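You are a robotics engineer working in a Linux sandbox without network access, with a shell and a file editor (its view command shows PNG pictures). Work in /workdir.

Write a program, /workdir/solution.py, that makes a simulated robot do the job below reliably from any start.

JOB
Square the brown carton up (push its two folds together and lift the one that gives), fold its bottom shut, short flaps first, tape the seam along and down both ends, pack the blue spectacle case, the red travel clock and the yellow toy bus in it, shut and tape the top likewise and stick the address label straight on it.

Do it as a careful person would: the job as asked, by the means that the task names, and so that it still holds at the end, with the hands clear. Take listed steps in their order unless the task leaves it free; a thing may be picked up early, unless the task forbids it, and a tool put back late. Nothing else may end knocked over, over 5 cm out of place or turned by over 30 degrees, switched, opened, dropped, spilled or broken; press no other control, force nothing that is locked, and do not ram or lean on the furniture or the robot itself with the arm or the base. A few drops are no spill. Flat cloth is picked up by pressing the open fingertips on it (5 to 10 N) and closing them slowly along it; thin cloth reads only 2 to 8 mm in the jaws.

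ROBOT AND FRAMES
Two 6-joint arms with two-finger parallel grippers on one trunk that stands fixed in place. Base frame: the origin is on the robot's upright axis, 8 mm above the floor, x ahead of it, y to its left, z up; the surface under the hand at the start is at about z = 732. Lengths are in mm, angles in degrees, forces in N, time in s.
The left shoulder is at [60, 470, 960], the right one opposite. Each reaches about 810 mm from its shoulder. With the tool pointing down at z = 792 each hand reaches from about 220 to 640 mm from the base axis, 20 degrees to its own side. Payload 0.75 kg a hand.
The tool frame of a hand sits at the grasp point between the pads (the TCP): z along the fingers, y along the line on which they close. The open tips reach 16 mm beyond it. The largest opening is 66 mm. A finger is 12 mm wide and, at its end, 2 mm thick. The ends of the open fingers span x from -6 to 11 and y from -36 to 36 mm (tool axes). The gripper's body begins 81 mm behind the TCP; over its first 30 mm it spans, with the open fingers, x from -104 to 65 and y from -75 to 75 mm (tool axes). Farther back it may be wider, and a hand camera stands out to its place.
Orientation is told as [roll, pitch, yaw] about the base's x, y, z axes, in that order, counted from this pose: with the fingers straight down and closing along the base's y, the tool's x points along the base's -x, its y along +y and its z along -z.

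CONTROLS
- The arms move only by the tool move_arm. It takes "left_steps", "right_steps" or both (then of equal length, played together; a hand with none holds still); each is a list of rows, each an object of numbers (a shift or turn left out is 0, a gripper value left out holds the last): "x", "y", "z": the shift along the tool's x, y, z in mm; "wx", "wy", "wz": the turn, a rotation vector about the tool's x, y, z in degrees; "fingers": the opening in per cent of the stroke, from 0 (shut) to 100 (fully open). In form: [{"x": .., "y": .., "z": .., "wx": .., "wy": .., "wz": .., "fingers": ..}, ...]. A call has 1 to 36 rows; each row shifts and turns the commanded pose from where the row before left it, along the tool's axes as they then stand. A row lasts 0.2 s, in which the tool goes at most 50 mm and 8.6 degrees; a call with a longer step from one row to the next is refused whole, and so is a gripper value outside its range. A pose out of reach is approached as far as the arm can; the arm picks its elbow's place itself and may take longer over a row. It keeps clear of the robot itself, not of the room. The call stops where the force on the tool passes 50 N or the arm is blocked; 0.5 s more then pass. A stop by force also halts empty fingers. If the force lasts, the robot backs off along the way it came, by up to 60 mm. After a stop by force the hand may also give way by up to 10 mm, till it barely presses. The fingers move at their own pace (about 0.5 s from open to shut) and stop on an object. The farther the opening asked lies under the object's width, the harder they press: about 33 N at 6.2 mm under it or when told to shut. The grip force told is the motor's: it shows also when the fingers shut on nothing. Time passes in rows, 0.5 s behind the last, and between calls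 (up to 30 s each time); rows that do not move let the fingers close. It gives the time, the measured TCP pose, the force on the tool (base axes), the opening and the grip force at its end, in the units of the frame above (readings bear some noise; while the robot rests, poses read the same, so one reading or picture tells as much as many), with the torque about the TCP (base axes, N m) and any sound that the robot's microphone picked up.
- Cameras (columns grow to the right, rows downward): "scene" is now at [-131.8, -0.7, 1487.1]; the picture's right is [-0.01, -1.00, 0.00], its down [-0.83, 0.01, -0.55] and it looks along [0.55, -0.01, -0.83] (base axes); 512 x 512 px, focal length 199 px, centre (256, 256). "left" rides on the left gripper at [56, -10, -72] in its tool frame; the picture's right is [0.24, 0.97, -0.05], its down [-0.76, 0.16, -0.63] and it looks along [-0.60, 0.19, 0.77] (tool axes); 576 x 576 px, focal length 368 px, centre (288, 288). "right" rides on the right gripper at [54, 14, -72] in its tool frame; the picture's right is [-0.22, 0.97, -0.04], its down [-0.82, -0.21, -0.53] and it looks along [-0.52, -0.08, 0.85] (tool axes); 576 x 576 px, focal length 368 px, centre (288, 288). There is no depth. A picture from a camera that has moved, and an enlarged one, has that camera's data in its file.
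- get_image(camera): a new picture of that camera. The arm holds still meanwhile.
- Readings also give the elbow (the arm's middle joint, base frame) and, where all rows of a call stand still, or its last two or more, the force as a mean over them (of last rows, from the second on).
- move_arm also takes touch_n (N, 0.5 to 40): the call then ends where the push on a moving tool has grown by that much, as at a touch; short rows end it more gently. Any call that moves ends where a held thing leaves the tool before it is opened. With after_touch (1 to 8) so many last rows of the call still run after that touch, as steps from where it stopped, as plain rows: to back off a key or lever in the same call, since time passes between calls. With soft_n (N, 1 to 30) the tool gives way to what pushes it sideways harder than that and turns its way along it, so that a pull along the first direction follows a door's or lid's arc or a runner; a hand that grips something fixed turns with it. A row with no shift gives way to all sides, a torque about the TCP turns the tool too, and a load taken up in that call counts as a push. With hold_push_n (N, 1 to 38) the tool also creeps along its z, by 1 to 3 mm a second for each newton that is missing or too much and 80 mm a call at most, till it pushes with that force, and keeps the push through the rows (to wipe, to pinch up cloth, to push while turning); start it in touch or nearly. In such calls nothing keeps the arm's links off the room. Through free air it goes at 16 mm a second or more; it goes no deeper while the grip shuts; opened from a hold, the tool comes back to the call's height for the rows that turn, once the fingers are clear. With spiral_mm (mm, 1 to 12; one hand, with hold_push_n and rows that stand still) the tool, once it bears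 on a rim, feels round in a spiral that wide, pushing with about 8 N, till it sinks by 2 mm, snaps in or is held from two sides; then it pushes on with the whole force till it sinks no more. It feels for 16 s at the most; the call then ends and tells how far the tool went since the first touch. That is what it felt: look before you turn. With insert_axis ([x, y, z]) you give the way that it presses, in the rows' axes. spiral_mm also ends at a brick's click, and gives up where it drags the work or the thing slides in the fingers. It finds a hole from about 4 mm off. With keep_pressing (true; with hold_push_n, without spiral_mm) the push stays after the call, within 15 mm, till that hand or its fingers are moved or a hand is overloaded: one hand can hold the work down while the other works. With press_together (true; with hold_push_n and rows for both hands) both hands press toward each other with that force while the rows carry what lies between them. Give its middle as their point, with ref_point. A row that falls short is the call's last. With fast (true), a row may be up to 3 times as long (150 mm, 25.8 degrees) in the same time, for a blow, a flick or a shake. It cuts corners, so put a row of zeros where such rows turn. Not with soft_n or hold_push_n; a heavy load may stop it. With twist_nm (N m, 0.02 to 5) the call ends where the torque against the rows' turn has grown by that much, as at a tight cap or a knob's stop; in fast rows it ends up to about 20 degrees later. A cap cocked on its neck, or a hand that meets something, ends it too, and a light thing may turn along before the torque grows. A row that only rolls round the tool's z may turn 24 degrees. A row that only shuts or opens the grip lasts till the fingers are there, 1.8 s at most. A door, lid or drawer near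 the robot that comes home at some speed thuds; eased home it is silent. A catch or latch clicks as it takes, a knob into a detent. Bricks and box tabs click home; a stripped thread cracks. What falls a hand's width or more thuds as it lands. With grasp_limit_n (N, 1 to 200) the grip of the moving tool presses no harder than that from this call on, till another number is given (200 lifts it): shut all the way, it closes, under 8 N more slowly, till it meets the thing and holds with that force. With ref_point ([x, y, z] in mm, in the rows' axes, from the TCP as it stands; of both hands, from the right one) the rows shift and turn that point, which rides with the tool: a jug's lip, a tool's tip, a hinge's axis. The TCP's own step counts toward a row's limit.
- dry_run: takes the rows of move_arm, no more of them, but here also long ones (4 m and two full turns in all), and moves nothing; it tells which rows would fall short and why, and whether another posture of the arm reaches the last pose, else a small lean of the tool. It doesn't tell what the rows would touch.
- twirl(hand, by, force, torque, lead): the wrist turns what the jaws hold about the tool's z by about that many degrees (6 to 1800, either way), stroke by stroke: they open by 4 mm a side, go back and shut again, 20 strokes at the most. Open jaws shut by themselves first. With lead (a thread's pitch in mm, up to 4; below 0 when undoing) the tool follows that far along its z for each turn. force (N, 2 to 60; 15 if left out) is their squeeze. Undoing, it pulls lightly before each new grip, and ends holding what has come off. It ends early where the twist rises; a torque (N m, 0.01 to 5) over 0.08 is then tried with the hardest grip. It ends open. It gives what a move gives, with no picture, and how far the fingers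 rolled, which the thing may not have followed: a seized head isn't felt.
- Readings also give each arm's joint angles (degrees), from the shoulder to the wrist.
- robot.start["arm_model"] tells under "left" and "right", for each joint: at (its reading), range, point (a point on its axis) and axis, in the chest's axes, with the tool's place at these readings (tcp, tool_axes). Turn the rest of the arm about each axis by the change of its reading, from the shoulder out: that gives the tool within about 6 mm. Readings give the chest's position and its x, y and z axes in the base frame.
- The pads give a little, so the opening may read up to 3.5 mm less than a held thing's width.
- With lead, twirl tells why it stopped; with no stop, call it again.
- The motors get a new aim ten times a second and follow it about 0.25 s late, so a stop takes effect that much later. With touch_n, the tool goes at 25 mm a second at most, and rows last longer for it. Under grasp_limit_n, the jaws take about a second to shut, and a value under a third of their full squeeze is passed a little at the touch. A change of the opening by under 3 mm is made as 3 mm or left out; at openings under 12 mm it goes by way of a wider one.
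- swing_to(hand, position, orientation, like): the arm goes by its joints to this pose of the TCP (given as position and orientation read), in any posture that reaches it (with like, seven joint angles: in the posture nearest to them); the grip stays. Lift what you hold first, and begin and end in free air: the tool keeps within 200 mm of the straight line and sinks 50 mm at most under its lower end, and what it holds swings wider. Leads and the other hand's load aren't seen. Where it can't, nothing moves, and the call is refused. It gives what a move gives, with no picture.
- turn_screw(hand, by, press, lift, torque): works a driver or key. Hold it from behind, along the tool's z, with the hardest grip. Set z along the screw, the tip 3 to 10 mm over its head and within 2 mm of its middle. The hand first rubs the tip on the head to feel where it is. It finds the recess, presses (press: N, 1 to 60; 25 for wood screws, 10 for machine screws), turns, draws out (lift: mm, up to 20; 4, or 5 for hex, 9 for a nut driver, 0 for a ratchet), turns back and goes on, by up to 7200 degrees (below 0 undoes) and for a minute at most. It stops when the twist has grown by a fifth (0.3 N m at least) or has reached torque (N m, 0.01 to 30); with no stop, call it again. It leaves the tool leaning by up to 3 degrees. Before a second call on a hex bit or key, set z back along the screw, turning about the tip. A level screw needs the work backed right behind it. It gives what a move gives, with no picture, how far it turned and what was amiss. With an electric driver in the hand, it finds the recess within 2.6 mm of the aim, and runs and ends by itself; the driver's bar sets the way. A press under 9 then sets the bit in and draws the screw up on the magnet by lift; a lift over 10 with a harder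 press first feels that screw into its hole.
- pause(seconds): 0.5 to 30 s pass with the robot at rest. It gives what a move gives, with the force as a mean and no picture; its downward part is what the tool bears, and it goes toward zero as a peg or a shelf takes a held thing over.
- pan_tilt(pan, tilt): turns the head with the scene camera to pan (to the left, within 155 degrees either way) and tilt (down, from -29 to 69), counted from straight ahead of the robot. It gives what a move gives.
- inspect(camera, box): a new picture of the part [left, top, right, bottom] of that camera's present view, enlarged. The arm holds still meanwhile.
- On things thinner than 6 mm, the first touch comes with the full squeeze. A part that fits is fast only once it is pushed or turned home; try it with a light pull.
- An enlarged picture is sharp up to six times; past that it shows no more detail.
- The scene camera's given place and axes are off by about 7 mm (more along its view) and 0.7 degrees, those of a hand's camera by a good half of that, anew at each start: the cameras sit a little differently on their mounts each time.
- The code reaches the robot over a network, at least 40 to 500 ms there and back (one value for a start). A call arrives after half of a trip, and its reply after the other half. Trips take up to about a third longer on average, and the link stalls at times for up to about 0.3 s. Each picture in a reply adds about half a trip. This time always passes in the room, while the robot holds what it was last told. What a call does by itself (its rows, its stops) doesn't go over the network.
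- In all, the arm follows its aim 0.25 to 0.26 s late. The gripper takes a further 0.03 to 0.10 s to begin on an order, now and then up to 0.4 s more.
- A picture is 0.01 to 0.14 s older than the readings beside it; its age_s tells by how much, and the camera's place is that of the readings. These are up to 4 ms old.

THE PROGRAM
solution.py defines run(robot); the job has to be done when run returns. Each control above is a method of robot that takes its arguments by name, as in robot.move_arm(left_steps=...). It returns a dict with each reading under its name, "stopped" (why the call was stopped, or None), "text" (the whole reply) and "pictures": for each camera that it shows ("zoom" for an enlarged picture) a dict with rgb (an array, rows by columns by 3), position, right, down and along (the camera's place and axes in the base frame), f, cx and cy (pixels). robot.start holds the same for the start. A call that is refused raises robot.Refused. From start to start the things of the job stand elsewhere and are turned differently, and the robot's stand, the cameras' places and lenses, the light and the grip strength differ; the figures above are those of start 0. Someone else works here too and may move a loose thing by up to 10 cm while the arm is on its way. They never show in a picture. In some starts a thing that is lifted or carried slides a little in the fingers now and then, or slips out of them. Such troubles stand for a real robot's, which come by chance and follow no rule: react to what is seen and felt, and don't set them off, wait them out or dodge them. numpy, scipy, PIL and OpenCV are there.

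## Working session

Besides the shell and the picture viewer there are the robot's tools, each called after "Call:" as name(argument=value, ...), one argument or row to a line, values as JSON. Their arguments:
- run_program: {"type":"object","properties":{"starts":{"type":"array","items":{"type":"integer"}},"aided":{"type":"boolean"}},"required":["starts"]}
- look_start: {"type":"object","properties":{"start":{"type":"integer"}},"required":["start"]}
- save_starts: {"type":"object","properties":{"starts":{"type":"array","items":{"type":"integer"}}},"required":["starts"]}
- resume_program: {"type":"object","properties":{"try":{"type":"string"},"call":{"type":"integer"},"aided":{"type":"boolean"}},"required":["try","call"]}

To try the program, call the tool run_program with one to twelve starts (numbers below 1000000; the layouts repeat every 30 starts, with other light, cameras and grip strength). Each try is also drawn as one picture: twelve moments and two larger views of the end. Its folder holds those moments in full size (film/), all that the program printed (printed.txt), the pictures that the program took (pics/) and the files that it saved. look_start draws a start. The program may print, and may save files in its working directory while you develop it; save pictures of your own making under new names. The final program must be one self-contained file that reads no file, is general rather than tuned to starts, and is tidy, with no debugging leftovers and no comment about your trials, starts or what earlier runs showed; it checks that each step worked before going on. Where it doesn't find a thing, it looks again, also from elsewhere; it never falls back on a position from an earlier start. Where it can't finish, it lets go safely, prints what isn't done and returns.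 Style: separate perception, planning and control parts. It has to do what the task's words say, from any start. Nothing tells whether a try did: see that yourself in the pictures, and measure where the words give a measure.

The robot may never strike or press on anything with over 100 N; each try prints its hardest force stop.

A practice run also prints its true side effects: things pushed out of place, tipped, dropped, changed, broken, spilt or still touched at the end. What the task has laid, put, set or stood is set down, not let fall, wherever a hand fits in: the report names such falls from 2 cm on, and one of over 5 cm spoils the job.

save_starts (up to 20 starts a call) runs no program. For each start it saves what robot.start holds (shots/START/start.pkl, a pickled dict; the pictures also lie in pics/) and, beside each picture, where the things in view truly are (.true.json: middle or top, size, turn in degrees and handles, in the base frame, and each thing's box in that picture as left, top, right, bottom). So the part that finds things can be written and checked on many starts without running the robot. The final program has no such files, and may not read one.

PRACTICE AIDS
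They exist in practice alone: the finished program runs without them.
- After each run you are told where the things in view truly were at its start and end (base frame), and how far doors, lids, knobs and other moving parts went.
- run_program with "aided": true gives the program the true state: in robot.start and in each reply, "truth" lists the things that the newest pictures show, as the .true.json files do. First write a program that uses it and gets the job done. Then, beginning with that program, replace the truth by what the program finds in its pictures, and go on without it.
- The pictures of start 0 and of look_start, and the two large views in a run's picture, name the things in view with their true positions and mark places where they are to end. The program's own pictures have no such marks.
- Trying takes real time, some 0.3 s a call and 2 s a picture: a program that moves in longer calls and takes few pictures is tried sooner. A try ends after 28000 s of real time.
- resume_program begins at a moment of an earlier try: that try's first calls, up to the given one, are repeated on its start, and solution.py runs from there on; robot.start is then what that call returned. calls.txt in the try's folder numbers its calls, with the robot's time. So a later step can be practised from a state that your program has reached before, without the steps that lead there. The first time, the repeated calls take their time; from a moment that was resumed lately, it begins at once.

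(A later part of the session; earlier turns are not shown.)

View /workdir/tmp/m.png

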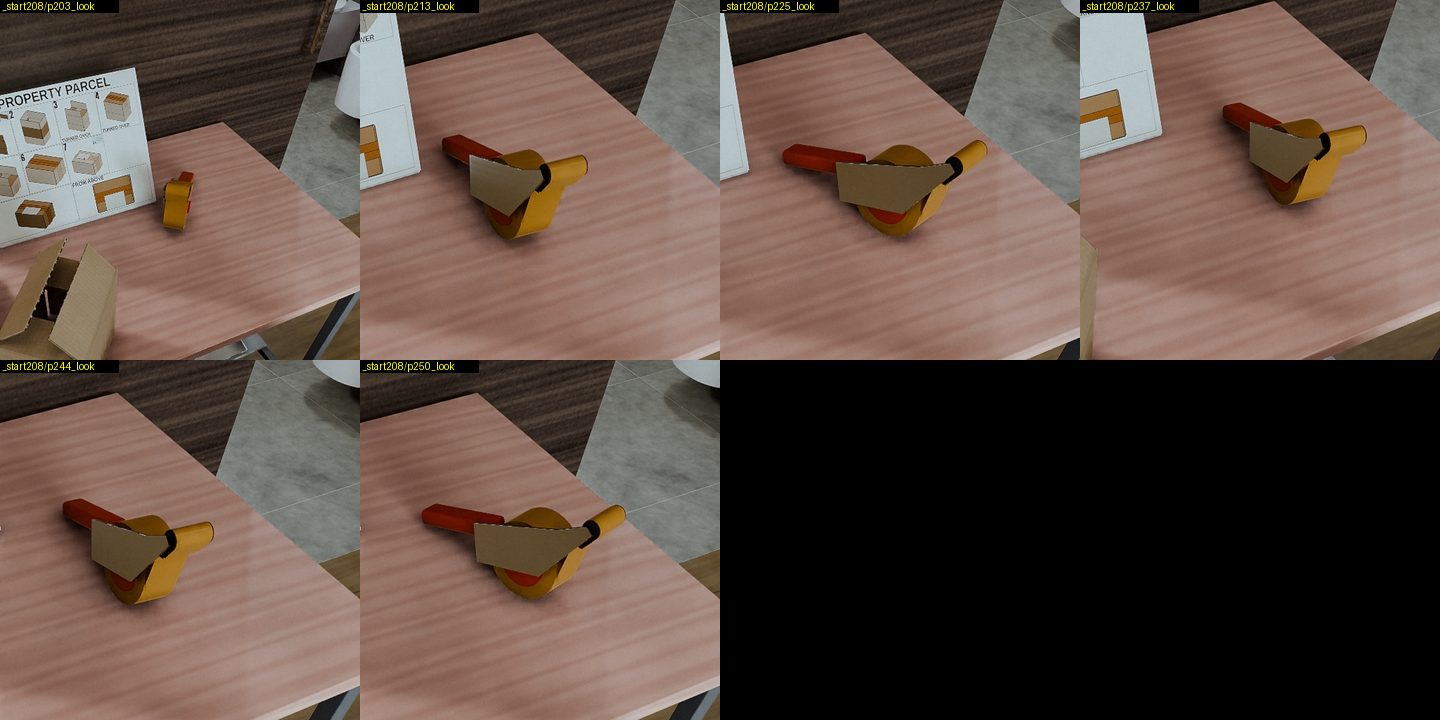

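```bash
cd /workdir; sed -n 1,31p src/n_hands.py; cat > tmp/e.py <<'E'
import sys; sys.path.insert(0,'/workdir/dev')
from sub import *
sub('l_','''.shifted(28 * UP)
    push, boxes = unit(fallen.pose.p - gun.pose.p) + 0.55 * UP,''','''.shifted(gun.pose.R @ (-18, 0, 27))
    push, boxes = unit(fallen.pose.p - gun.pose.p) + 0.45 * UP,''')
sub('l_','hub.shifted(65 * push)','hub.shifted(78 * push)')
sub('o_','''    def find_gun(self):
        """Find the gun. If it has fallen on another side than its plate, turn it back by one side."""''','''    @persistent
    def find_gun(self):
        """Find the gun. If it has fallen on another side than its plate, turn it back, one side at a time."""''')
E
python3 tmp/e.py; cat > tmp/x.py <<'E'
def _trial(self): self.find_gun()
Job.trial=_trial
E
python3 build.py trial 140_start208 201 tmp/x.py
```

```text
def persistent(step):
    """Make a step begin anew after a mishap, a few times over."""
    @functools.wraps(step)
    def attempts(worker, *arguments):
        for tries_left in range(11, -1, -1):
            try:
                return step(worker, *arguments)
            except Mishap as mishap:
                if not tries_left:
                    raise Trouble(str(mishap)) from None
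                print(f'Once more, since {mishap}.')
                worker.back_off()
    return attempts


class Worker:
    """The skills that the steps of the job share: going about safely, and looking again."""

    HEAD = (-15, 53)

    def __init__(self, robot):
        self.rig = Rig(robot)
        self.arms = self.rig.arms
        self.scene = Scene(self.rig.calibration, self.rig.view)
        self.held, self.stood_back = {}, False

    def gap_to_other(self, side, pose, width):
        arm = self.arms[side]
        room = Room(side, self.arms[OTHER[side]].boxes(), arm.width if width is None else width, arm.load)
        return room.gaps(arm.inverse(pose)).min()

/workdir/runs/140_start208 []
```

Call:
resume_program(
  try="140_start208",
  call=201,
  aided=true,
)

```text
start 208: the program ran to its end; ended at 607 s after 19 calls; force stops 0; side effects: none; picture: runs/142_start208/film.png
truly, at the start (base frame, mm): brown carton middle [480.0, -118.0, 732.0], turned -96.0 degrees; blue spectacle case middle [431.0, 268.0, 749.0], turned -93.0 degrees; brown carton inside top [435.0, -113.0, 804.0], turned -96.0 degrees; red travel clock middle [306.0, 226.0, 743.0], turned 143.0 degrees; yellow toy bus middle [331.0, 117.0, 751.0], turned -132.0 degrees; address label middle [561.0, 87.0, 805.0], turned -78.0 degrees; brown carton left bottom flap middle [402.0, -74.0, 738.0], turned to 0.0 degrees (shut 90.0, open 0.0); brown carton front bottom flap middle [394.0, -109.0, 732.0], turned to 0.0 degrees (shut 90.0, open 0.0); brown carton left wall middle [484.0, -84.0, 738.0], turned to 2.0 degrees (shut 90.0, open 0.0); brown carton back bottom flap middle [378.0, -248.0, 741.0], turned to 0.0 degrees (shut 90.0, open 0.0);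 brown carton back wall middle [464.0, -257.0, 741.0], turned to 178.0 degrees (shut 90.0, open 0.0); brown carton left top flap middle [566.0, -93.0, 738.0], turned to 0.0 degrees (shut 90.0, open 0.0); brown carton front top flap middle [565.0, -128.0, 732.0], turned to 0.0 degrees (shut 90.0, open 0.0); brown carton back top flap middle [550.0, -267.0, 741.0], turned to 0.0 degrees (shut 90.0, open 0.0); label feeder middle [587.0, 92.0, 768.0], turned -78.0 degrees
truly, at the end (base frame, mm): brown carton middle [346.0, -148.0, 852.0], turned -29.0 degrees; blue spectacle case middle [431.0, 268.0, 749.0], turned -93.0 degrees; brown carton inside top [380.0, -85.0, 896.0], turned -29.0 degrees; red travel clock middle [306.0, 226.0, 743.0], turned 143.0 degrees; yellow toy bus middle [331.0, 117.0, 751.0], turned -132.0 degrees; address label middle [561.0, 87.0, 805.0], turned -78.0 degrees
truly, parts that move: brown carton left bottom flap turns from 90 (shut) to 0 (open) degrees: 0 at the start, 0 to 0 on the way, 0 at the end; brown carton front bottom flap turns from 90 (shut) to 0 (open) degrees: 0 at the start, 0 to 0 on the way, 0 at the end; brown carton left wall turns from 90 (shut) to 0 (open) degrees: 2 at the start, 2 to 2 on the way, 2 at the end; brown carton back bottom flap turns from 90 (shut) to 0 (open) degrees: 0 at the start, 0 to 0 on the way, 0 at the end; brown carton back wall turns from 90 (shut) to 0 (open) degrees: 178 at the start, 178 to 178 on the way, 178 at the end; brown carton left top flap turns from 90 (shut) to 0 (open) degrees: 0 at the start, 0 to 0 on the way, 0 at the end; brown carton front top flap turns from 90 (shut) to 0 (open) degrees: 0 at the start, 0 to 0 on the way, 0 at the end; brown carton back top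 flap turns from 90 (shut) to 0 (open) degrees: 0 at the start, 0 to 0 on the way, 0 at the end
Once more, since the tape gun had to be turned over.
Once more, since the tape gun had to be turned over.
Once more, since the tape gun had to be turned over.
Once more, since the tape gun had to be turned over.
```

```bash
cd /workdir; bash dev/s.sh 142_start208 | grep -v "^there\|sinks_to\|set_down\|release\|view\|advance" | cut -c1-130| sed 's/np.float64//g' | awk '/^fits/{f=$2;next} /^found/{l=f" "$4$5;next} {if(l)print l; l=""; print}' | grep -v PRINT; python3 build.py shut_bottom 140_start200 stand_up
```

```text
## 142_start208
resumed at 201
[None,None,(1.08),None] ([770,-448,809],150,(1.08))
#206 topple_gun R [722,-475,873] sf[0,-1,-3] F[0,0,-1] w0
[None,None,(1.09),None] ([737,-473,809],146,(1.09))
#210 topple_gun R [687,-497,873] sf[0,1,-3] F[-1,0,-1] w0
[None,None,(1.18),None] ([705,-491,809],150,(1.18))
#214 topple_gun R [657,-519,873] sf[0,1,-3] F[0,-1,-1] w0
[None,None,(1.03),None] ([680,-514,809],156,(1.03))
#218 topple_gun R [676,-452,873] sf[-1,-1,-3] F[-1,0,-1] w0
[(1.13),None,None,None] ([716,-403,758],143,(1.13))
== trial done #220 t=606
/workdir/runs/140_start200 ['#124']
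```

Call:
resume_program(
  try="140_start200",
  call=124,
  aided=true,
)

```text
start 200: the program ran to its end; ended at 495 s after 90 calls; force stops 0; side effects: none; picture: runs/143_start200/film.png
truly, at the start (base frame, mm): brown carton middle [463.0, -174.0, 749.0], turned -72.0 degrees; blue spectacle case middle [442.0, 22.0, 764.0], turned -80.0 degrees; brown carton inside top [421.0, -189.0, 821.0], turned -72.0 degrees; red travel clock middle [424.0, 174.0, 759.0], turned -30.0 degrees; yellow toy bus middle [630.0, 321.0, 766.0], turned -26.0 degrees; address label middle [596.0, 77.0, 822.0], turned -83.0 degrees; brown carton left bottom flap middle [374.0, -167.0, 755.0], turned to 0.0 degrees (shut 90.0, open 0.0); brown carton front bottom flap middle [381.0, -201.0, 749.0], turned to 0.0 degrees (shut 90.0, open 0.0); brown carton back bottom flap middle [425.0, -334.0, 757.0], turned to 0.0 degrees (shut 90.0, open 0.0); brown carton left wall middle [452.0, -141.0, 755.0], turned to 2.0 degrees (shut 90.0, open 0.0); brown carton back wall middle [507.0, -307.0, 757.0], turned to 178.0 degrees (shut 90.0, open 0.0); brown carton left top flap middle [530.0, -115.0, 755.0], turned to 0.0 degrees (shut 90.0, open 0.0); brown carton front top flap middle [545.0, -147.0, 749.0], turned to 0.0 degrees (shut 90.0, open 0.0); brown carton back top flap middle [589.0, -280.0, 757.0], turned to 0.0 degrees (shut 90.0, open 0.0); label feeder middle [621.0, 81.0, 784.0], turned -83.0 degrees
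truly, at the end (base frame, mm): brown carton middle [384.0, -168.0, 868.0], turned -41.0 degrees; blue spectacle case middle [386.0, 302.0, 764.0], turned -103.0 degrees; red travel clock middle [424.0, 174.0, 759.0], turned -30.0 degrees; yellow toy bus middle [630.0, 321.0, 766.0], turned -26.0 degrees; address label middle [596.0, 77.0, 822.0], turned -83.0 degrees; brown carton front bottom flap middle [403.0, -146.0, 940.0], turned to 53.2 degrees (shut 90.0, open 0.0)
truly, parts that move: brown carton left bottom flap turns from 90 (shut) to 0 (open) degrees: 0 at the start, 0 to 164.6 on the way, 89.1 at the end; brown carton front bottom flap turns from 90 (shut) to 0 (open) degrees: 0 at the start, -1 to 90.3 on the way, 53.2 at the end; brown carton back bottom flap turns from 90 (shut) to 0 (open) degrees: 0 at the start, -16.5 to 90.3 on the way, 49 at the end; brown carton left wall turns from 90 (shut) to 0 (open) degrees: 2 at the start, 2 to 135 on the way, 87.2 at the end; brown carton back wall turns from 90 (shut) to 0 (open) degrees: 178 at the start, 45 to 178 on the way, 92.8 at the end; brown carton left top flap turns from 90 (shut) to 0 (open) degrees: 0 at the start, 0 to 0 on the way, 0 at the end; brown carton front top flap turns from 90 (shut) to 0 (open) degrees: 0 at the start, 0 to 16.4 on the way, 4.7 at the end; brown carton back top flap turns from 90 (shut) to 0 (open) degrees: 0 at the start, -6.3 to 5.6 on the way, 0.8 at the end
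Once more, since the long flaps do not stay in.
```

```bash
cd /workdir; python3 tmp/tp.py '140_*' | grep -B2 -A1 -E " v .* v |201" | head -30; bash dev/s.sh 140_start201 shut_top | grep -B22 "roller has left" | cut -c1-120; ls runs/140_start201 runs/140_start201/film | grep -v "^cp_\|^p[0-9]" | tr '\n' ' '
```

```text
    (420, -42) -43->-43 d=2,1 sunk 7 8 4 -2 0 | -2 -3 12 9 1
140_start200
140_start201
    (268, -212) -48->-48 d=-1,-4 sunk 4 8 2 -4 -1 | -1 0 9 10 0 v -2
--
140_start208
140_start209
    (346, -159) -37->-37 d=-1,-3 sunk 9 5 0 0 0 | -4 -2 21 v 1 0 v -2
    (415, -49) -40->-40 d=0,0 sunk 6 3 0 4 2 0 | -4 -2 19 v 1 0
found tape gun ([340,-503,774],78,np.float64(1.08))
#468 t=1162 view is_gone<straddle [401,-76,800] -50 90
there 0.38 1223
#469 sinks_to R [354,-543,778] sf[-1,2,-2] F[1,0,0] w54
#470 sinks_to R [353,-542,767] sf[1,0,-2] F[-1,0,1] w54
#471 grasp R [353,-543,766] sf[0,1,-1] F[0,1,1] w22
#472 take_gun R [353,-542,816] sf[1,0,-1] F[0,0,-5] w22
#475 t=1180 view look_at_gun<see_gun_seat [401,-76,800] -50 90
gun [3.6,0.1,-3.6,-1.8,5.7,1.5] 1.09
#477 t=1189 view [401,-76,800] -50 90
  carton q=0.32 len=2075 [291,-172,801] yaw -50.4 corner 91.8 [44,91,54,94]
#479 hold_down L [315,-87,857] sf[2,-3,-3] F[-1,3,15] w63
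#480 draw_tape R [462,-254,970] sf[0,-1,-1] F[3,1,-4] w22
#481 !! move_arm  ['heard: rip,snap,rip,snap,rip']
#481 press_roller R [455,-246,986] sf[2,-3,0] F[5,-5,-6] w22
sunk 3.3 [2,-3,-1]
#482 !! move_arm  ['heard: rip']
#482 press_roller R [455,-245,1015] sf[2,-3,0] F[4,-3,-6] w23
sunk 3 [4,-5,-1]
#483 !! move_arm  ['heard: rip']
#483 press_roller R [423,-211,1034] sf[-16,23,10] F[9,-5,0] w24
sunk 7.7 [4,-5,8]
PRINT Once more,since the roller has left its way.
runs/140_start201: calls.txt film film.png log.txt pics printed.txt solution.py  runs/140_start201/film: 00_0s.png 01_38s.png 02_87s.png 03_131s.png 04_218s.png 05_322s.png 06_511s.png 07_717s.png 08_899s.png 09_1051s.png 10_1298s.png 11_1474s.png 
```

View /workdir/runs/140_start201/film.png

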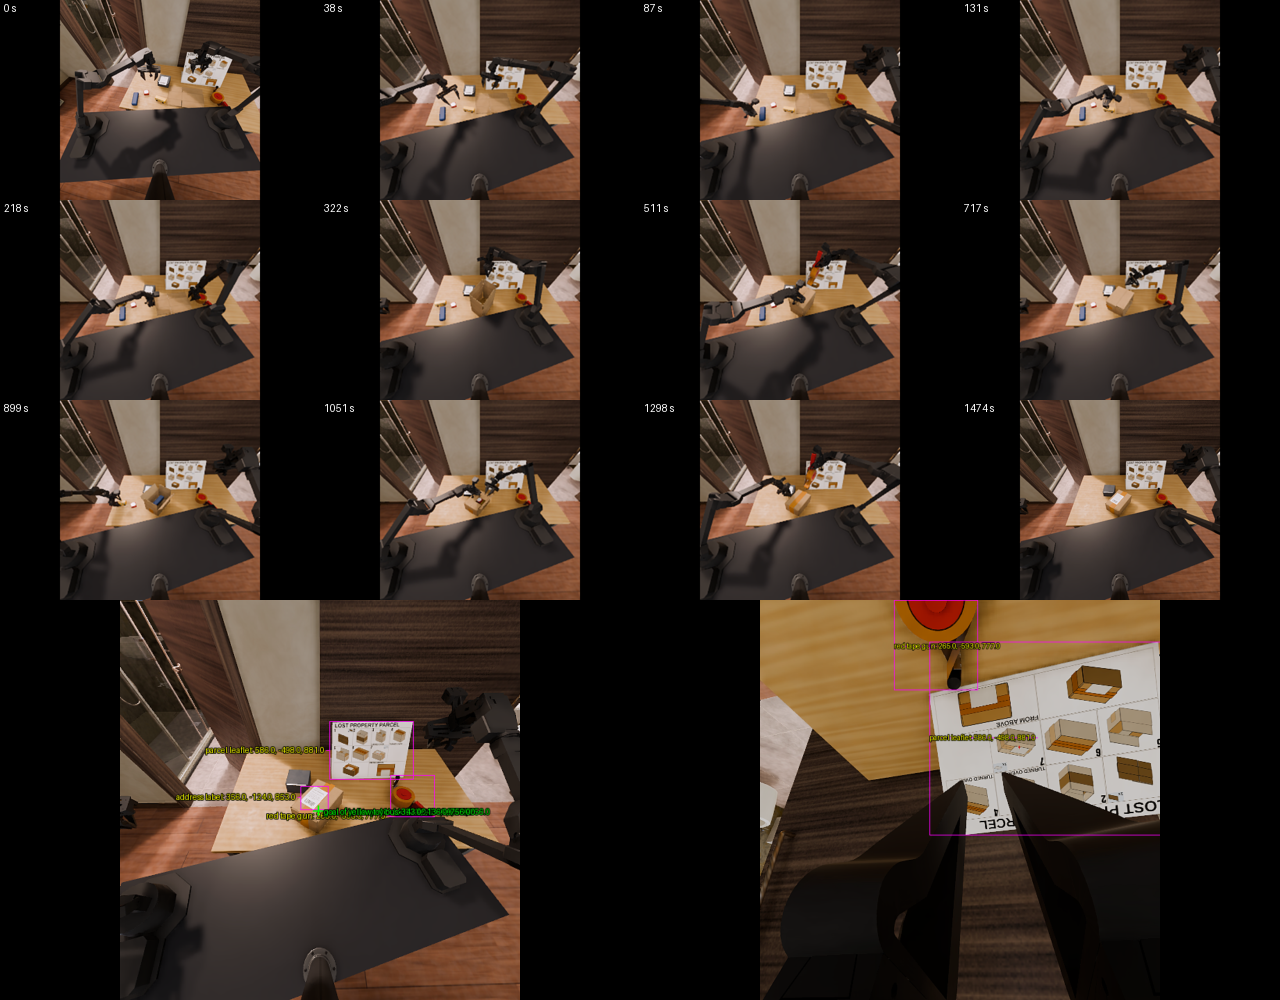

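```bash
cd /workdir; python3 dev/mont.py 5 300 $(for s in 201 205 207 209 181 191 194 197 199 189; do ls runs/140_start$s/pics/*zoom.png | sort -V | tail -2 | head -1; done); python3 dev/inside.py 140_start{201,205,207,181,194,197,199,189} 2>&1 | cut -c1-200 | head -20
```

```text
140_start201 p346 case[29,21,21] y-90 t0 bus[-217,310,17] y49 t0 clock[-154,196,9] y57 t0 [1,0]
140_start201 p356 case[30,18,21] y-90 t0 bus[16,-33,225] y89 t17 clock[-153,194,9] y57 t0 [1,0]
140_start201 p366 case[31,25,21] y88 t0 bus[16,-33,22] y88 t3 clock[-154,194,9] y57 t0 [1,0]
140_start201 p370 case[30,26,21] y88 t0 bus[14,-33,22] y88 t3 clock[-155,195,9] y57 t0 [1,0]
140_start201 p376 case[30,26,21] y88 t0 bus[14,-33,22] y88 t3 clock[22,-5,249] y-2 t11 [1,0]
140_start201 p386 case[30,26,21] y88 t0 bus[14,-33,22] y88 t3 clock[21,-3,57] y-3 t6 [1,0]
140_start201 p407 case[28,28,21] y89 t0 bus[14,-31,22] y89 t3 clock[16,-1,57] y-4 t6 [1,56]
140_start201 p410 case[31,28,21] y89 t0 bus[18,-32,22] y89 t3 clock[20,-1,57] y-4 t6 [90,56]
140_start201 p424 case[31,27,21] y88 t0 bus[17,-32,22] y88 t3 clock[20,-1,57] y-4 t6 [90,56]
140_start201 p427 case[31,27,21] y88 t0 bus[17,-32,22] y88 t3 clock[20,-1,57] y-4 t6 [90,84]
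140_start201 p449 case[30,27,21] y88 t0 bus[15,-33,22] y88 t3 clock[17,-2,57] y-4 t6 [90,84]
140_start201 p468 case[32,27,21] y88 t0 bus[17,-33,22] y88 t3 clock[19,-2,57] y-4 t6 [90,88]
140_start201 p489 case[31,27,21] y89 t0 bus[18,-32,22] y89 t3 clock[20,-1,57] y-4 t6 [90,90]
140_start201 p523 case[34,26,21] y89 t0 bus[21,-33,22] y89 t3 clock[23,-2,57] y-4 t6 [90,90]
140_start201 p525 case[31,27,21] y89 t0 bus[18,-32,22] y89 t3 clock[20,-1,57] y-4 t6 [90,90]
140_start201 p555 case[31,28,21] y89 t0 bus[18,-32,22] y89 t3 clock[20,-1,57] y-4 t6 [90,90]
140_start201 p571 case[30,24,21] y89 t0 bus[17,-35,22] y89 t3 clock[19,-4,57] y-4 t6 [90,90]
[[143.0, 51.0, 37.0], [108.0, 45.0, 43.0], [52.0, 52.0, 28.0]]
140_start205 p310 case[31,23,21] y-89 t3 bus[-231,151,15] y20 t0 clock[-339,254,7] y69 t0 [0,0]
140_start205 p313 case[33,20,21] y-89 t3 bus[-229,149,15] y20 t0 clock[-337,251,7] y69 t0 [0,0]
```

View /workdir/tmp/m.png

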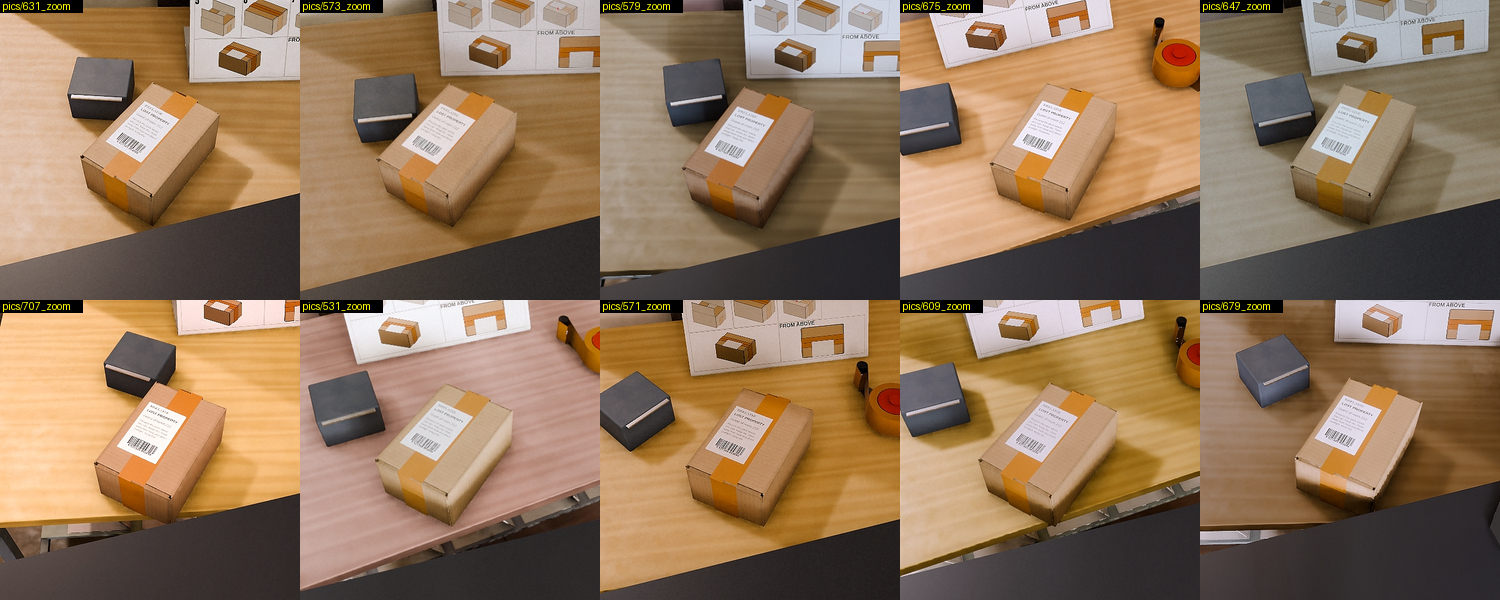

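```bash
cd /workdir; cp -r src tmp/src_ctx16b; python3 build.py final; wc solution.py; awk 'length>125' solution.py | wc -l; awk 'length>120' solution.py | wc -l; python3 -m pyflakes solution.py 2>&1 | head; cat > dev/lint.py <<'E'
import ast,re,collections
src=open('/workdir/solution.py').read(); tree=ast.parse(src)
words=collections.Counter(re.findall(r'\w+',src))
for n in ast.walk(tree):
    if isinstance(n,(ast.FunctionDef,ast.ClassDef)) and words[n.name]<2 and not n.name.startswith('__'): print('unused def',n.name,n.lineno)
    if isinstance(n,ast.FunctionDef):
        st=collections.Counter(x.id for x in ast.walk(n) if isinstance(x,ast.Name) and isinstance(x.ctx,ast.Store))
        ld={x.id for x in ast.walk(n) if isinstance(x,ast.Name) and isinstance(x.ctx,ast.Load)}
        for v in list(st)+[a.arg for a in n.args.args]:
            if v not in ld and v not in('_','self','cls'): print('unused var',v,'in',n.name,n.lineno)
    if isinstance(n,ast.Attribute) and isinstance(n.ctx,ast.Store) and words[n.attr]<2: print('unused attr',n.attr)
for n in tree.body:
    if isinstance(n,ast.Assign):
        for x in ast.walk(n):
            if isinstance(x,ast.Name) and isinstance(x.ctx,ast.Store) and words[x.id]<2: print('unused const',x.id)
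    if isinstance(n,(ast.Import,ast.ImportFrom)):
        for a in n.names:
            if words[(a.asname or a.name).split('.')[0]]<2: print('unused import',a.name)
print([ (i+1) for i,l in enumerate(src.split('\n')) if re.search(r'\blog\b|\bf0\b|\bf1\b|truth|open\(|pickle',l)])
E
python3 dev/lint.py; cat src/y_main.py; sed -n 1,40p src/a_geom.py
```

```text
  3605  19833 174380 solution.py
1
16
python3.13: No module named pyflakes
unused def standing_box 149
unused def on_level 370
unused var eye in seen_from 728
unused const GUN_ON_ROLL
unused const SIDE
[448, 583, 683]
class Job(Labelling):
    """The steps of the job in their order."""

    STEPS = [('get_ready', 'finding the things'),
             ('square_up', 'squaring the carton up'),
             ('stand_up', 'standing it up'),
             ('shut_bottom', 'folding its bottom shut'),
             ('tape_bottom', 'taping the bottom'),
             ('turn_over', 'turning it over'),
             ('spread_flaps', 'spreading its top flaps'),
             ('pack', 'packing the spectacle case, the toy bus and the travel clock'),
             ('shut_top', 'folding the top shut'),
             ('tape_top', 'taping the top'),
             ('stick_label', 'sticking the address label on')]

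    shut_top = shut_bottom = Folding.fold_shut
    tape_top = tape_bottom = Taping.tape_seam

    def lower_loads(self):
        for side in list(self.held):
            arm = self.arms[side]
            self.rig.move(step=5, touch_n=8, **{side: arm.aim.shifted((self.scene.table - arm.tip[2]) * UP)})
            self.release(side, min(arm.width + 12, WIDEST))
            self.withdraw(side, 80)

    def let_go(self):
        """Put down what the hands hold and take them clear, as far as that can be done."""
        parking = [functools.partial(self.park, side) for side in SIDES]
        for action in [self.back_off, self.put_gun_down, self.lower_loads, self.back_off, *parking]:
            with contextlib.suppress(Trouble, self.rig.robot.Refused):
                action()


def run(robot):
    job = Job(robot)
    for done, (step, _) in enumerate(Job.STEPS):
        try:
            getattr(job, step)()
        except (Trouble, robot.Refused) as trouble:
            if done:
                job.let_go()
            print(f'Stopped, since {trouble}. Not done: ' + '; '.join(text for _, text in Job.STEPS[done:]) + '.')
            return
    print('The parcel is packed, taped and labelled.')
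"""Make up a flat carton, tape its bottom, pack three things, tape its top and label it.

The file has five parts: geometry, the robot's model, perception, planning and control.
The steps of the job come last. Lengths are in mm, angles in degrees, forces in N.
"""
import contextlib
import copy
import functools
import itertools
import re
from collections import namedtuple

import cv2
import numpy as np
from scipy.optimize import least_squares
from scipy.spatial.transform import Rotation

# ======================================================================================
# Geometry
# ======================================================================================

EX, EY, UP = np.eye(3)


def cos(angle):
    return np.cos(np.radians(angle))


def sin(angle):
    return np.sin(np.radians(angle))


def vec(*values):
    return np.array(values, float)


def norm(v):
    return float(np.linalg.norm(v))
```

```bash
cd /workdir; sed -n '448p;583p;683p' solution.py; sed -n '146,154p;368,376p' solution.py; grep -n "\bSIDE\b" src/*.py; awk 'length>120{print FILENAME":"FNR": "$0}' src/[a-y]*.py
```

```text
    level = np.log(bright + 12)
        level = np.log(cv2.GaussianBlur(picture.rgb.astype(np.float32), (0, 0), 0.9) + 30)
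        level = np.log(cv2.GaussianBlur(picture.rgb.astype(np.float32), (0, 0), 1.0) + 12)
        return (enter < np.minimum(leave, 1)).any(0)


def standing_box(pose, length, width, height):
    return Box(pose, vec(-length / 2, -width / 2, 0), vec(length / 2, width / 2, height))


class Trouble(Exception):
    """A step of the job cannot be carried on."""
        return self.centre + self.focal * local[..., :2] / np.maximum(local[..., 2:], 1.0)

    def on_level(self, pixels, height):
        """Where the rays through pixels meet a level plane."""
        flat = (np.asarray(pixels, float) - self.centre) / self.focal
        rays = np.concatenate([flat, np.ones_like(flat[..., :1])], -1) @ self.camera.R.T
        return self.camera.p + rays * (height - self.camera.p[2]) / rays[..., 2:]

    def scale(self, point):
src/f_carton.py:8:END, SIDE = LENGTH / 2 + BOARD, WIDTH / 2 + BOARD
src/d_match.py:87:         total, seen = (cv2.GaussianBlur(np.float32(each * ~self.unseen), (0, 0), 25 * self.scale) for each in (value, 1))
src/g_scene.py:210:         walls = picture.project(np.vstack([carton.hinge(k).at(grid(steps(50, 10), [0], (-30, -20, -10))) for k in range(4)]))
src/g_scene.py:222:         log('label', label and (f1(guess.local(label.pose.p)), round(label.pose.yaw - guess.yaw, 1), round(label.score, 2)))
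src/i_plan_steps.py:104:     """Poses in which the right hand nears the carton's upper or back flap, pinches it, lifts it and stands it on a site."""
src/i_plan_steps.py:108:             return tip_pose(hinge.at((0, -2 - tilt / 4, 26)), hinge.R @ rot_x(tilt) @ tool_axes(0, 0, roll) @ rot_y(turn))
src/i_plan_steps.py:185:         return coming + [Goal(Pose(frame.p - foremost, axes), 0, force * frame.R[:, 0]) for frame in frames] + going[::-1]
src/i_plan_steps.py:221:     """How to bring the flat carton toward a place: clamped by its ends or, where that is cramped, nudged by one hand."""
src/i_plan_steps.py:232:     stages += sorted(((nudged(start, spot), 0.0, [{'right': spot}]) for spot in spots), key=lambda stage: -gain(stage[0]))
src/i_plan_steps.py:284:     """A grasp for the left hand, and a place for the item that is away from the work and free, also in a later scene."""
src/j_plan_flaps.py:234:                [Track(END, 24, 90, 6), Track(END - 13, BOARD, 0, 3, 7), Track(END - 13, BOARD, 0, 3), Track(60, BOARD, 0, 1)],
src/j_plan_flaps.py:261:     return Room('right', boxes).choose(tip_pose(carton.rim.at((END + off, 0, 25)), tool_axes(carton.base.yaw + 180, lean))
src/j_plan_flaps.py:363:         coming, going = ([hold.raised(height).goal(side, off=18) for height in (50, 0)] for hold in (holds[0], holds[-1]))
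src/k_plan_pack.py:70:     """How the left hand pinches the label's free end. That end is stiff, so the leaning fingers hold it a little high."""
src/k_plan_pack.py:91:     at_feeder = Room('left', [box for box in boxes if box.pose is not scene.feeder.pose] + [carton.box, scene.top()], 30)
src/l_plan_gun.py:73:     """That, and the right hand's poses for the push. It is high on the roll and rises with it, or the gun would slide."""
src/n_hands.py:182:         """Bring the open fingers down on either side of a thing. They feel their way, lest they tip it and it wedges."""
src/p_job.py:63:             log('room', round(plan.slack, 2), f0([*(amid(place).p - amid(carton).p)[:2], place.base.yaw - carton.base.yaw]), *[k.name.split()[1] for k in in_the_way])
src/q_job.py:194:                 lacking = 90 - self.pinch_short_flaps({'right' if attempt % 3 == 2 else 'left': 8 if attempt else 11}).max()
```

```bash
cd /workdir; grep -ln "standing_box\|on_level\|\bSIDE\b" dev/sim.py dev/lib.py dev/cp.py dev/inside.py src/z_dev.py; sed -n 183,185p src/i_plan_steps.py; sed -n 189,194p src/q_job.py; cat > tmp/e.py <<'E'
import sys; sys.path.insert(0,'/workdir/dev')
from sub import *
between('a_','def standing_box','class Trouble','')
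between('c_','    def on_level','    def scale','')
sub('f_','END, SIDE = LENGTH / 2 + BOARD, WIDTH / 2 + BOARD','END = LENGTH / 2 + BOARD')
sub('d_','25 * self.scale) for each in (value, 1))','25 * self.scale)\n                       for each in (value, 1))')
sub('g_','''        walls = picture.project(np.vstack([carton.hinge(k).at(grid(steps(50, 10), [0], (-30, -20, -10))) for k in range(4)]))''',
'''        patch = grid(steps(50, 10), [0], (-30, -20, -10))
        walls = picture.project(np.vstack([carton.hinge(k).at(patch) for k in range(4)]))''')
sub('i_',"Poses in which the right hand nears the carton's upper or back flap, pinches it, lifts it and stands it on a site.","Poses in which the right hand nears the lying tube's upper flap, pinches it, lifts it and stands it up.")
between('i_','''        def pinch(shape, tilt=0):''','def hanging','''        def pinch(shape, tilt=0):
            axes = rot_x(tilt) @ tool_axes(0, 0, roll) @ rot_y(turn)
            return shape.hinge(BACK) @ tip_pose((0, -2 - tilt / 4, 26), axes)

        grasp, down = pinch(carton, tilt), pinch(carton._replace(base=site, lying=False))
        return [grasp.shifted(carton.tube.R @ (0, 0, 60)), grasp, pinch(carton, 10).shifted(130 * UP),
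                down.shifted(36 * UP), down]

    return Room('right', boxes, 50).choose(way(*values) for values in around(either_way(45, 15), (25, 35), (0, 180)))


''')
sub('i_','''        return coming + [Goal(Pose(frame.p - foremost, axes), 0, force * frame.R[:, 0]) for frame in frames] + going[::-1]''',
'''        pushing = [Goal(Pose(frame.p - foremost, axes), 0, force * frame.R[:, 0]) for frame in frames]
        return coming + pushing + going[::-1]''')
sub('i_','clamped by its ends or, where that is cramped, nudged by one hand.','clamped by its ends or, if that is cramped, nudged along.')
sub('i_','''for spot in spots), key=lambda stage: -gain(stage[0]))''','''for spot in spots),
                     key=lambda stage: -gain(stage[0]))''')
sub('i_','and a place for the item that is away from the work and free, also in a later scene.','and a free place for the item away from the work, also in a later scene.')
sub('j_','Track(END - 13, BOARD, 0, 3), Track(60, BOARD, 0, 1)],','Track(END - 13, BOARD, 0, 3),\n                Track(60, BOARD, 0, 1)],')
sub('j_','''    return Room('right', boxes).choose(tip_pose(carton.rim.at((END + off, 0, 25)), tool_axes(carton.base.yaw + 180, lean))
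''','''    return Room('right', boxes).choose(carton.rim @ tip_pose((END + off, 0, 25), tool_axes(180, lean))
''')
sub('j_','''for height in (50, 0)] for hold in (holds[0], holds[-1]))''','''for height in (50, 0)]
                         for hold in (holds[0], holds[-1]))''')
sub('k_','That end is stiff, so the leaning fingers hold it a little high.','That is stiff, so the leaning fingers hold it a bit high.')
sub('k_','''    at_feeder = Room('left', [box for box in boxes if box.pose is not scene.feeder.pose] + [carton.box, scene.top()], 30)''',
'''    others = [box for box in boxes if box.pose is not scene.feeder.pose]
    at_feeder = Room('left', others + [carton.box, scene.top()], 30)''')
sub('l_',"That, and the right hand's poses for the push. It is high on the roll and rises with it, or the gun would slide.","That, and the right hand's poses for the push: high on the roll and rising with it, lest the gun slide.")
sub('n_','They feel their way, lest they tip it and it wedges.','They feel their way, lest they tip and wedge it.')
sub('q_','''                lacking = 90 - self.pinch_short_flaps({'right' if attempt % 3 == 2 else 'left': 8 if attempt else 11}).max()''',
'''                pinches = {'right' if attempt % 3 == 2 else 'left': 8 if attempt else 11}
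                lacking = 90 - self.pinch_short_flaps(pinches).max()''')
E
python3 tmp/e.py; grep -n "^def tip_pose" -A3 src/b_robot.py;  grep -n "^def tool_axes" -A4 src/b_robot.py; grep -n "def rim" -A3 src/f_carton.py; grep -n "others" src/k_plan_pack.py; python3 build.py final; python3 dev/lint.py;  awk 'length>120' solution.py | wc -l; cd dev; OMP_NUM_THREADS=1 python3 sim.py : 0,9,20 | cut -c1-200
```

```text
        coming, going = ([Goal(Pose(frame.at((-12, 0, height)) - foremost, axes), 0) for height in (35, 0)]
                         for frame in (frames[0], frames[-1]))
        return coming + [Goal(Pose(frame.p - foremost, axes), 0, force * frame.R[:, 0]) for frame in frames] + going[::-1]
    def fold_short_flaps(self):
        """The bottom's must not rise inside. Of the top's, only one can be pinched past what is packed."""
        for attempt, allowed in enumerate((1, 3, 5, 8, 11, 16)):
            carton = self.scene.carton
            if carton.under:
                lacking = 90 - self.pinch_short_flaps({'right' if attempt % 3 == 2 else 'left': 8 if attempt else 11}).max()
33:def tip_pose(tip, axes):
34-    """The tool's pose that brings the middle of the fingertips to a point."""
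35-    return Pose(np.asarray(tip, float) - axes @ TIP, axes)
36-
26:def tool_axes(facing, lean, roll=0.0):
27-    """Tool axes with the fingers leaning from straight down toward a compass direction.
28-
29-    With no roll the jaws close across that direction and the hand's bracket is on top."""
30-    return rot_z(facing) @ rot_y(-lean) @ TOOL_DOWN @ rot_z(roll)
41:    def rim(self):
42-        """The frame between the hinges of the long flaps at the free end."""
43-        return self.tube @ upright(0, 0, DEPTH / 2, 0)
44-
91:    others = [box for box in boxes if box.pose is not scene.feeder.pose]
92:    at_feeder = Room('left', others + [carton.box, scene.top()], 30)
unused var eye in seen_from 719
unused const GUN_ON_ROLL
[438, 573, 674]
0
0 10s sim995 [395, -90, -44]   
9 47s sim1178 [335, -230, -44]   
20 13s sim1069 [425, -90, -44]   
```

Call:
run_program(
  starts=[210,211,212,213,214,215,216,217,218,219,220,221],
)

```text
start 210: the program ran to its end; ended at 1265 s after 478 calls; force stops 0; side effects: none; picture: runs/144_start210/film.png
truly, at the start (base frame, mm): brown carton middle [372.0, -144.0, 733.0], turned -93.0 degrees; blue spectacle case middle [333.0, 194.0, 751.0], turned -2.0 degrees; brown carton inside top [327.0, -141.0, 805.0], turned -93.0 degrees; red travel clock middle [341.0, 298.0, 744.0], turned -43.0 degrees; yellow toy bus middle [354.0, 102.0, 752.0], turned -39.0 degrees; address label middle [507.0, 48.0, 807.0], turned -120.0 degrees; brown carton left wall middle [374.0, -109.0, 740.0], turned to 2.0 degrees (shut 90.0, open 0.0); brown carton left bottom flap middle [292.0, -104.0, 740.0], turned to 0.0 degrees (shut 90.0, open 0.0); brown carton front bottom flap middle [286.0, -139.0, 733.0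], turned to 0.0 degrees (shut 90.0, open 0.0); brown carton left top flap middle [456.0, -113.0, 740.0], turned to 0.0 degrees (shut 90.0, open 0.0); brown carton front top flap middle [458.0, -149.0, 733.0], turned to 0.0 degrees (shut 90.0, open 0.0); brown carton back wall middle [363.0, -283.0, 742.0], turned to 178.0 degrees (shut 90.0, open 0.0); brown carton back bottom flap middle [277.0, -278.0, 742.0], turned to 0.0 degrees (shut 90.0, open 0.0); label feeder middle [529.0, 35.0, 769.0], turned -120.0 degrees; brown carton back top flap middle [450.0, -288.0, 742.0], turned to 0.0 degrees (shut 90.0, open 0.0)
truly, at the end (base frame, mm): brown carton middle [436.0, -48.0, 784.0], turned -46.0 degrees; blue spectacle case middle [418.0, -99.0, 758.0], turned -46.0 degrees; brown carton inside top [384.0, -98.0, 739.0], turned -46.0 degrees; red travel clock middle [391.0, -116.0, 790.0], turned -134.0 degrees; yellow toy bus middle [365.0, -138.0, 757.0], turned -43.0 degrees; address label middle [402.0, -85.0, 839.0], turned -137.0 degrees; red tape gun middle [413.0, -514.0, 761.0], turned 6.0 degrees
truly, parts that move: brown carton left wall turns from 90 (shut) to 0 (open) degrees: 2 at the start, 2 to 135 on the way, 88 at the end; brown carton left bottom flap turns from 90 (shut) to 0 (open) degrees: 0 at the start, 0 to 160.8 on the way, 89.7 at the end; brown carton front bottom flap turns from 90 (shut) to 0 (open) degrees: 0 at the start, 0 to 90.3 on the way, 90 at the end; brown carton left top flap turns from 90 (shut) to 0 (open) degrees: 0 at the start, 0 to 166.6 on the way, 89.7 at the end; brown carton front top flap turns from 90 (shut) to 0 (open) degrees: 0 at the start, -80.6 to 90.3 on the way, 89.3 at the end; brown carton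 back wall turns from 90 (shut) to 0 (open) degrees: 178 at the start, 45 to 178 on the way, 92 at the end; brown carton back bottom flap turns from 90 (shut) to 0 (open) degrees: 0 at the start, -17.6 to 90.4 on the way, 90 at the end; brown carton back top flap turns from 90 (shut) to 0 (open) degrees: 0 at the start, -67.6 to 90.3 on the way, 89.9 at the end
Once more, since the tape gun was not at its place.
The parcel is packed, taped and labelled.

start 211: the program ran to its end; ended at 845 s after 290 calls; force stops 0; side effects: none; picture: runs/144_start211/film.png
truly, at the start (base frame, mm): blue spectacle case middle [379.0, 180.0, 756.0], turned -50.0 degrees; brown carton inside top [316.0, -294.0, 812.0], turned -58.0 degrees; red travel clock middle [481.0, 92.0, 751.0], turned -58.0 degrees; yellow toy bus middle [360.0, -28.0, 757.0], turned -12.0 degrees; address label middle [475.0, -39.0, 814.0], turned -88.0 degrees; brown carton back bottom flap middle [355.0, -435.0, 749.0], turned to 0.0 degrees (shut 90.0, open 0.0); brown carton front bottom flap middle [281.0, -317.0, 740.0], turned to 0.0 degrees (shut 90.0, open 0.0); brown carton back wall middle [428.0, -389.0, 749.0], turned to 178.0 degrees (shut 90.0, open 0.0); brown carton left bottom flap middle [265.0, -285.0, 747.0], turned to 0.0 degrees (shut 90.0, open 0.0); brown carton left wall middle [335.0, -241.0, 747.0], turned to 2.0 degrees (shut 90.0, open 0.0); brown carton back top flap middle [501.0, -344.0, 749.0], turned to 0.0 degrees (shut 90.0, open 0.0); brown carton front top flap middle [427.0, -225.0, 740.0], turned to 0.0 degrees (shut 90.0, open 0.0); brown carton left top flap middle [405.0, -197.0, 747.0], turned to 0.0 degrees (shut 90.0, open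 0.0); red tape gun middle [395.0, -605.0, 767.0], turned 20.0 degrees; parcel leaflet middle [701.0, -335.0, 871.0], turned -93.0 degrees; label feeder middle [501.0, -38.0, 776.0], turned -88.0 degrees
truly, at the end (base frame, mm): brown carton middle [279.0, -217.0, 860.0], turned -45.0 degrees; blue spectacle case middle [379.0, 180.0, 756.0], turned -50.0 degrees; brown carton inside top [331.0, -167.0, 905.0], turned -45.0 degrees; red travel clock middle [481.0, 92.0, 751.0], turned -58.0 degrees; yellow toy bus middle [452.0, 273.0, 757.0], turned -6.0 degrees; address label middle [475.0, -39.0, 814.0], turned -88.0 degrees; brown carton front bottom flap middle [305.0, -192.0, 910.0], turned to 90.3 degrees (shut 90.0, open 0.0); brown carton back bottom flap middle [359.0, -145.0, 910.0], turned to 90.3 degrees (shut 90.0, open 0.0)
truly, parts that move: brown carton back bottom flap turns from 90 (shut) to 0 (open) degrees: 0 at the start, -14.1 to 90.4 on the way, 90.3 at the end; brown carton front bottom flap turns from 90 (shut) to 0 (open) degrees: 0 at the start, 0 to 90.4 on the way, 90.3 at the end; brown carton back wall turns from 90 (shut) to 0 (open) degrees: 178 at the start, 45 to 178 on the way, 92 at the end; brown carton left bottom flap turns from 90 (shut) to 0 (open) degrees: 0 at the start, 0 to 165.1 on the way, 90.1 at the end; brown carton left wall turns from 90 (shut) to 0 (open) degrees: 2 at the start, 2 to 135 on the way, 88 at the end; brown carton back top flap turns from 90 (shut) to 0 (open) degrees: 0 at the start, -0.4 to 3.3 on the way, -0.4 at the end; brown carton front top flap turns from 90 (shut) to 0 (open) degrees: 0 at the start, -1.9 to 2.2 on the way, 1.9 at the end; brown carton left top flap turns from 90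 (shut) to 0 (open) degrees: 0 at the start, 0 to 0 on the way, 0 at the end
Once more, since the right hand has missed or lost what it was to hold.
Once more, since the tape gun had to be turned over.
Once more, since the tape gun had to be turned over.
Once more, since the tape gun had to be turned over.
Once more, since the tape gun had to be turned over.
Once more, since the tape gun had to be turned over.
Once more, since the tape gun had to be turned over.
Once more, since the tape gun had to be turned over.
Once more, since the tape gun had to be turned over.
Once more, since the tape gun had to be turned over.
Once more, since the tape gun had to be turned over.
Once more, since the tape gun had to be turned over.
Stopped, since the tape gun had to be turned over. Not done: taping the bottom; turning it over; spreading its top flaps; packing the spectacle case, the toy bus and the travel clock; folding the top shut; taping the top; sticking the address label on.

start 212: the program ran to its end; ended at 1324 s after 499 calls; force stops 0; side effects: none; picture: runs/144_start212/film.png
truly, at the start (base frame, mm): brown carton middle [417.0, -183.0, 732.0], turned -78.0 degrees; blue spectacle case middle [318.0, 267.0, 749.0], turned 62.0 degrees; brown carton inside top [374.0, -192.0, 804.0], turned -78.0 degrees; red travel clock middle [546.0, 268.0, 744.0], turned 137.0 degrees; yellow toy bus middle [423.0, 77.0, 749.0], turned -21.0 degrees; address label middle [584.0, 51.0, 806.0], turned -57.0 degrees; brown carton left bottom flap middle [329.0, -166.0, 739.0], turned to 0.0 degrees (shut 90.0, open 0.0); brown carton left wall middle [410.0, -149.0, 739.0], turned to 2.0 degrees (shut 90.0, open 0.0); brown carton front bottom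 flap middle [333.0, -201.0, 732.0], turned to 0.0 degrees (shut 90.0, open 0.0); brown carton left top flap middle [491.0, -131.0, 739.0], turned to 0.0 degrees (shut 90.0, open 0.0); label feeder middle [606.0, 65.0, 768.0], turned -57.0 degrees; brown carton front top flap middle [502.0, -165.0, 732.0], turned to 0.0 degrees (shut 90.0, open 0.0); brown carton back bottom flap middle [362.0, -338.0, 741.0], turned to 0.0 degrees (shut 90.0, open 0.0); brown carton back wall middle [446.0, -320.0, 741.0], turned to 178.0 degrees (shut 90.0, open 0.0); brown carton back top flap middle [531.0, -302.0, 741.0], turned to 0.0 degrees (shut 90.0, open 0.0)
truly, at the end (base frame, mm): brown carton middle [440.0, -70.0, 783.0], turned -36.0 degrees; blue spectacle case middle [436.0, -128.0, 757.0], turned -37.0 degrees; red travel clock middle [399.0, -148.0, 788.0], turned 142.0 degrees; yellow toy bus middle [377.0, -165.0, 753.0], turned 146.0 degrees; address label middle [405.0, -114.0, 836.0], turned -127.0 degrees
truly, parts that move: brown carton left bottom flap turns from 90 (shut) to 0 (open) degrees: 0 at the start, 0 to 162.2 on the way, 89.7 at the end; brown carton left wall turns from 90 (shut) to 0 (open) degrees: 2 at the start, 2 to 135 on the way, 87.2 at the end; brown carton front bottom flap turns from 90 (shut) to 0 (open) degrees: 0 at the start, 0 to 90.4 on the way, 90 at the end; brown carton left top flap turns from 90 (shut) to 0 (open) degrees: 0 at the start, 0 to 165.6 on the way, 90.2 at the end; brown carton front top flap turns from 90 (shut) to 0 (open) degrees: 0 at the start, -77.7 to 90.3 on the way, 90.2 at the end; brown carton back bottom flap turns from 90 (shut) to 0 (open) degrees: 0 at the start, -14.9 to 90.4 on the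 way, 90 at the end; brown carton back wall turns from 90 (shut) to 0 (open) degrees: 178 at the start, 45 to 178 on the way, 92.8 at the end; brown carton back top flap turns from 90 (shut) to 0 (open) degrees: 0 at the start, -67.7 to 90.3 on the way, 90 at the end
The parcel is packed, taped and labelled.

start 213: the program ran to its end; ended at 1416 s after 534 calls; force stops 0; side effects: none; picture: runs/144_start213/film.png
truly, at the start (base frame, mm): brown carton middle [365.0, -286.0, 739.0], turned -88.0 degrees; blue spectacle case middle [415.0, 109.0, 754.0], turned -143.0 degrees; brown carton inside top [321.0, -287.0, 811.0], turned -88.0 degrees; red travel clock middle [542.0, 88.0, 750.0], turned -95.0 degrees; yellow toy bus middle [378.0, -53.0, 759.0], turned 178.0 degrees; address label middle [586.0, -107.0, 812.0], turned -79.0 degrees; brown carton back wall middle [370.0, -425.0, 748.0], turned to 178.0 degrees (shut 90.0, open 0.0); brown carton back top flap middle [457.0, -422.0, 748.0], turned to 0.0 degrees (shut 90.0, open 0.0); brown carton front top flap middle [452.0, -283.0, 739.0], turned to 0.0 degrees (shut 90.0, open 0.0); brown carton left wall middle [364.0, -251.0, 745.0], turned to 2.0 degrees (shut 90.0, open 0.0); brown carton left top flap middle [447.0, -248.0, 745.0], turned to 0.0 degrees (shut 90.0, open 0.0); brown carton back bottom flap middle [284.0, -429.0, 748.0], turned to 0.0 degrees (shut 90.0, open 0.0); brown carton front bottom flap middle [279.0, -289.0, 739.0], turned to 0.0 degrees (shut 90.0, open 0.0); brown carton left bottom flap middle [282.0, -253.0, 745.0], turned to 0.0 degrees (shut 90.0, open 0.0); parcel leaflet middle [726.0, -440.0, 870.0], turned -102.0 degrees;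 label feeder middle [612.0, -102.0, 775.0], turned -79.0 degrees
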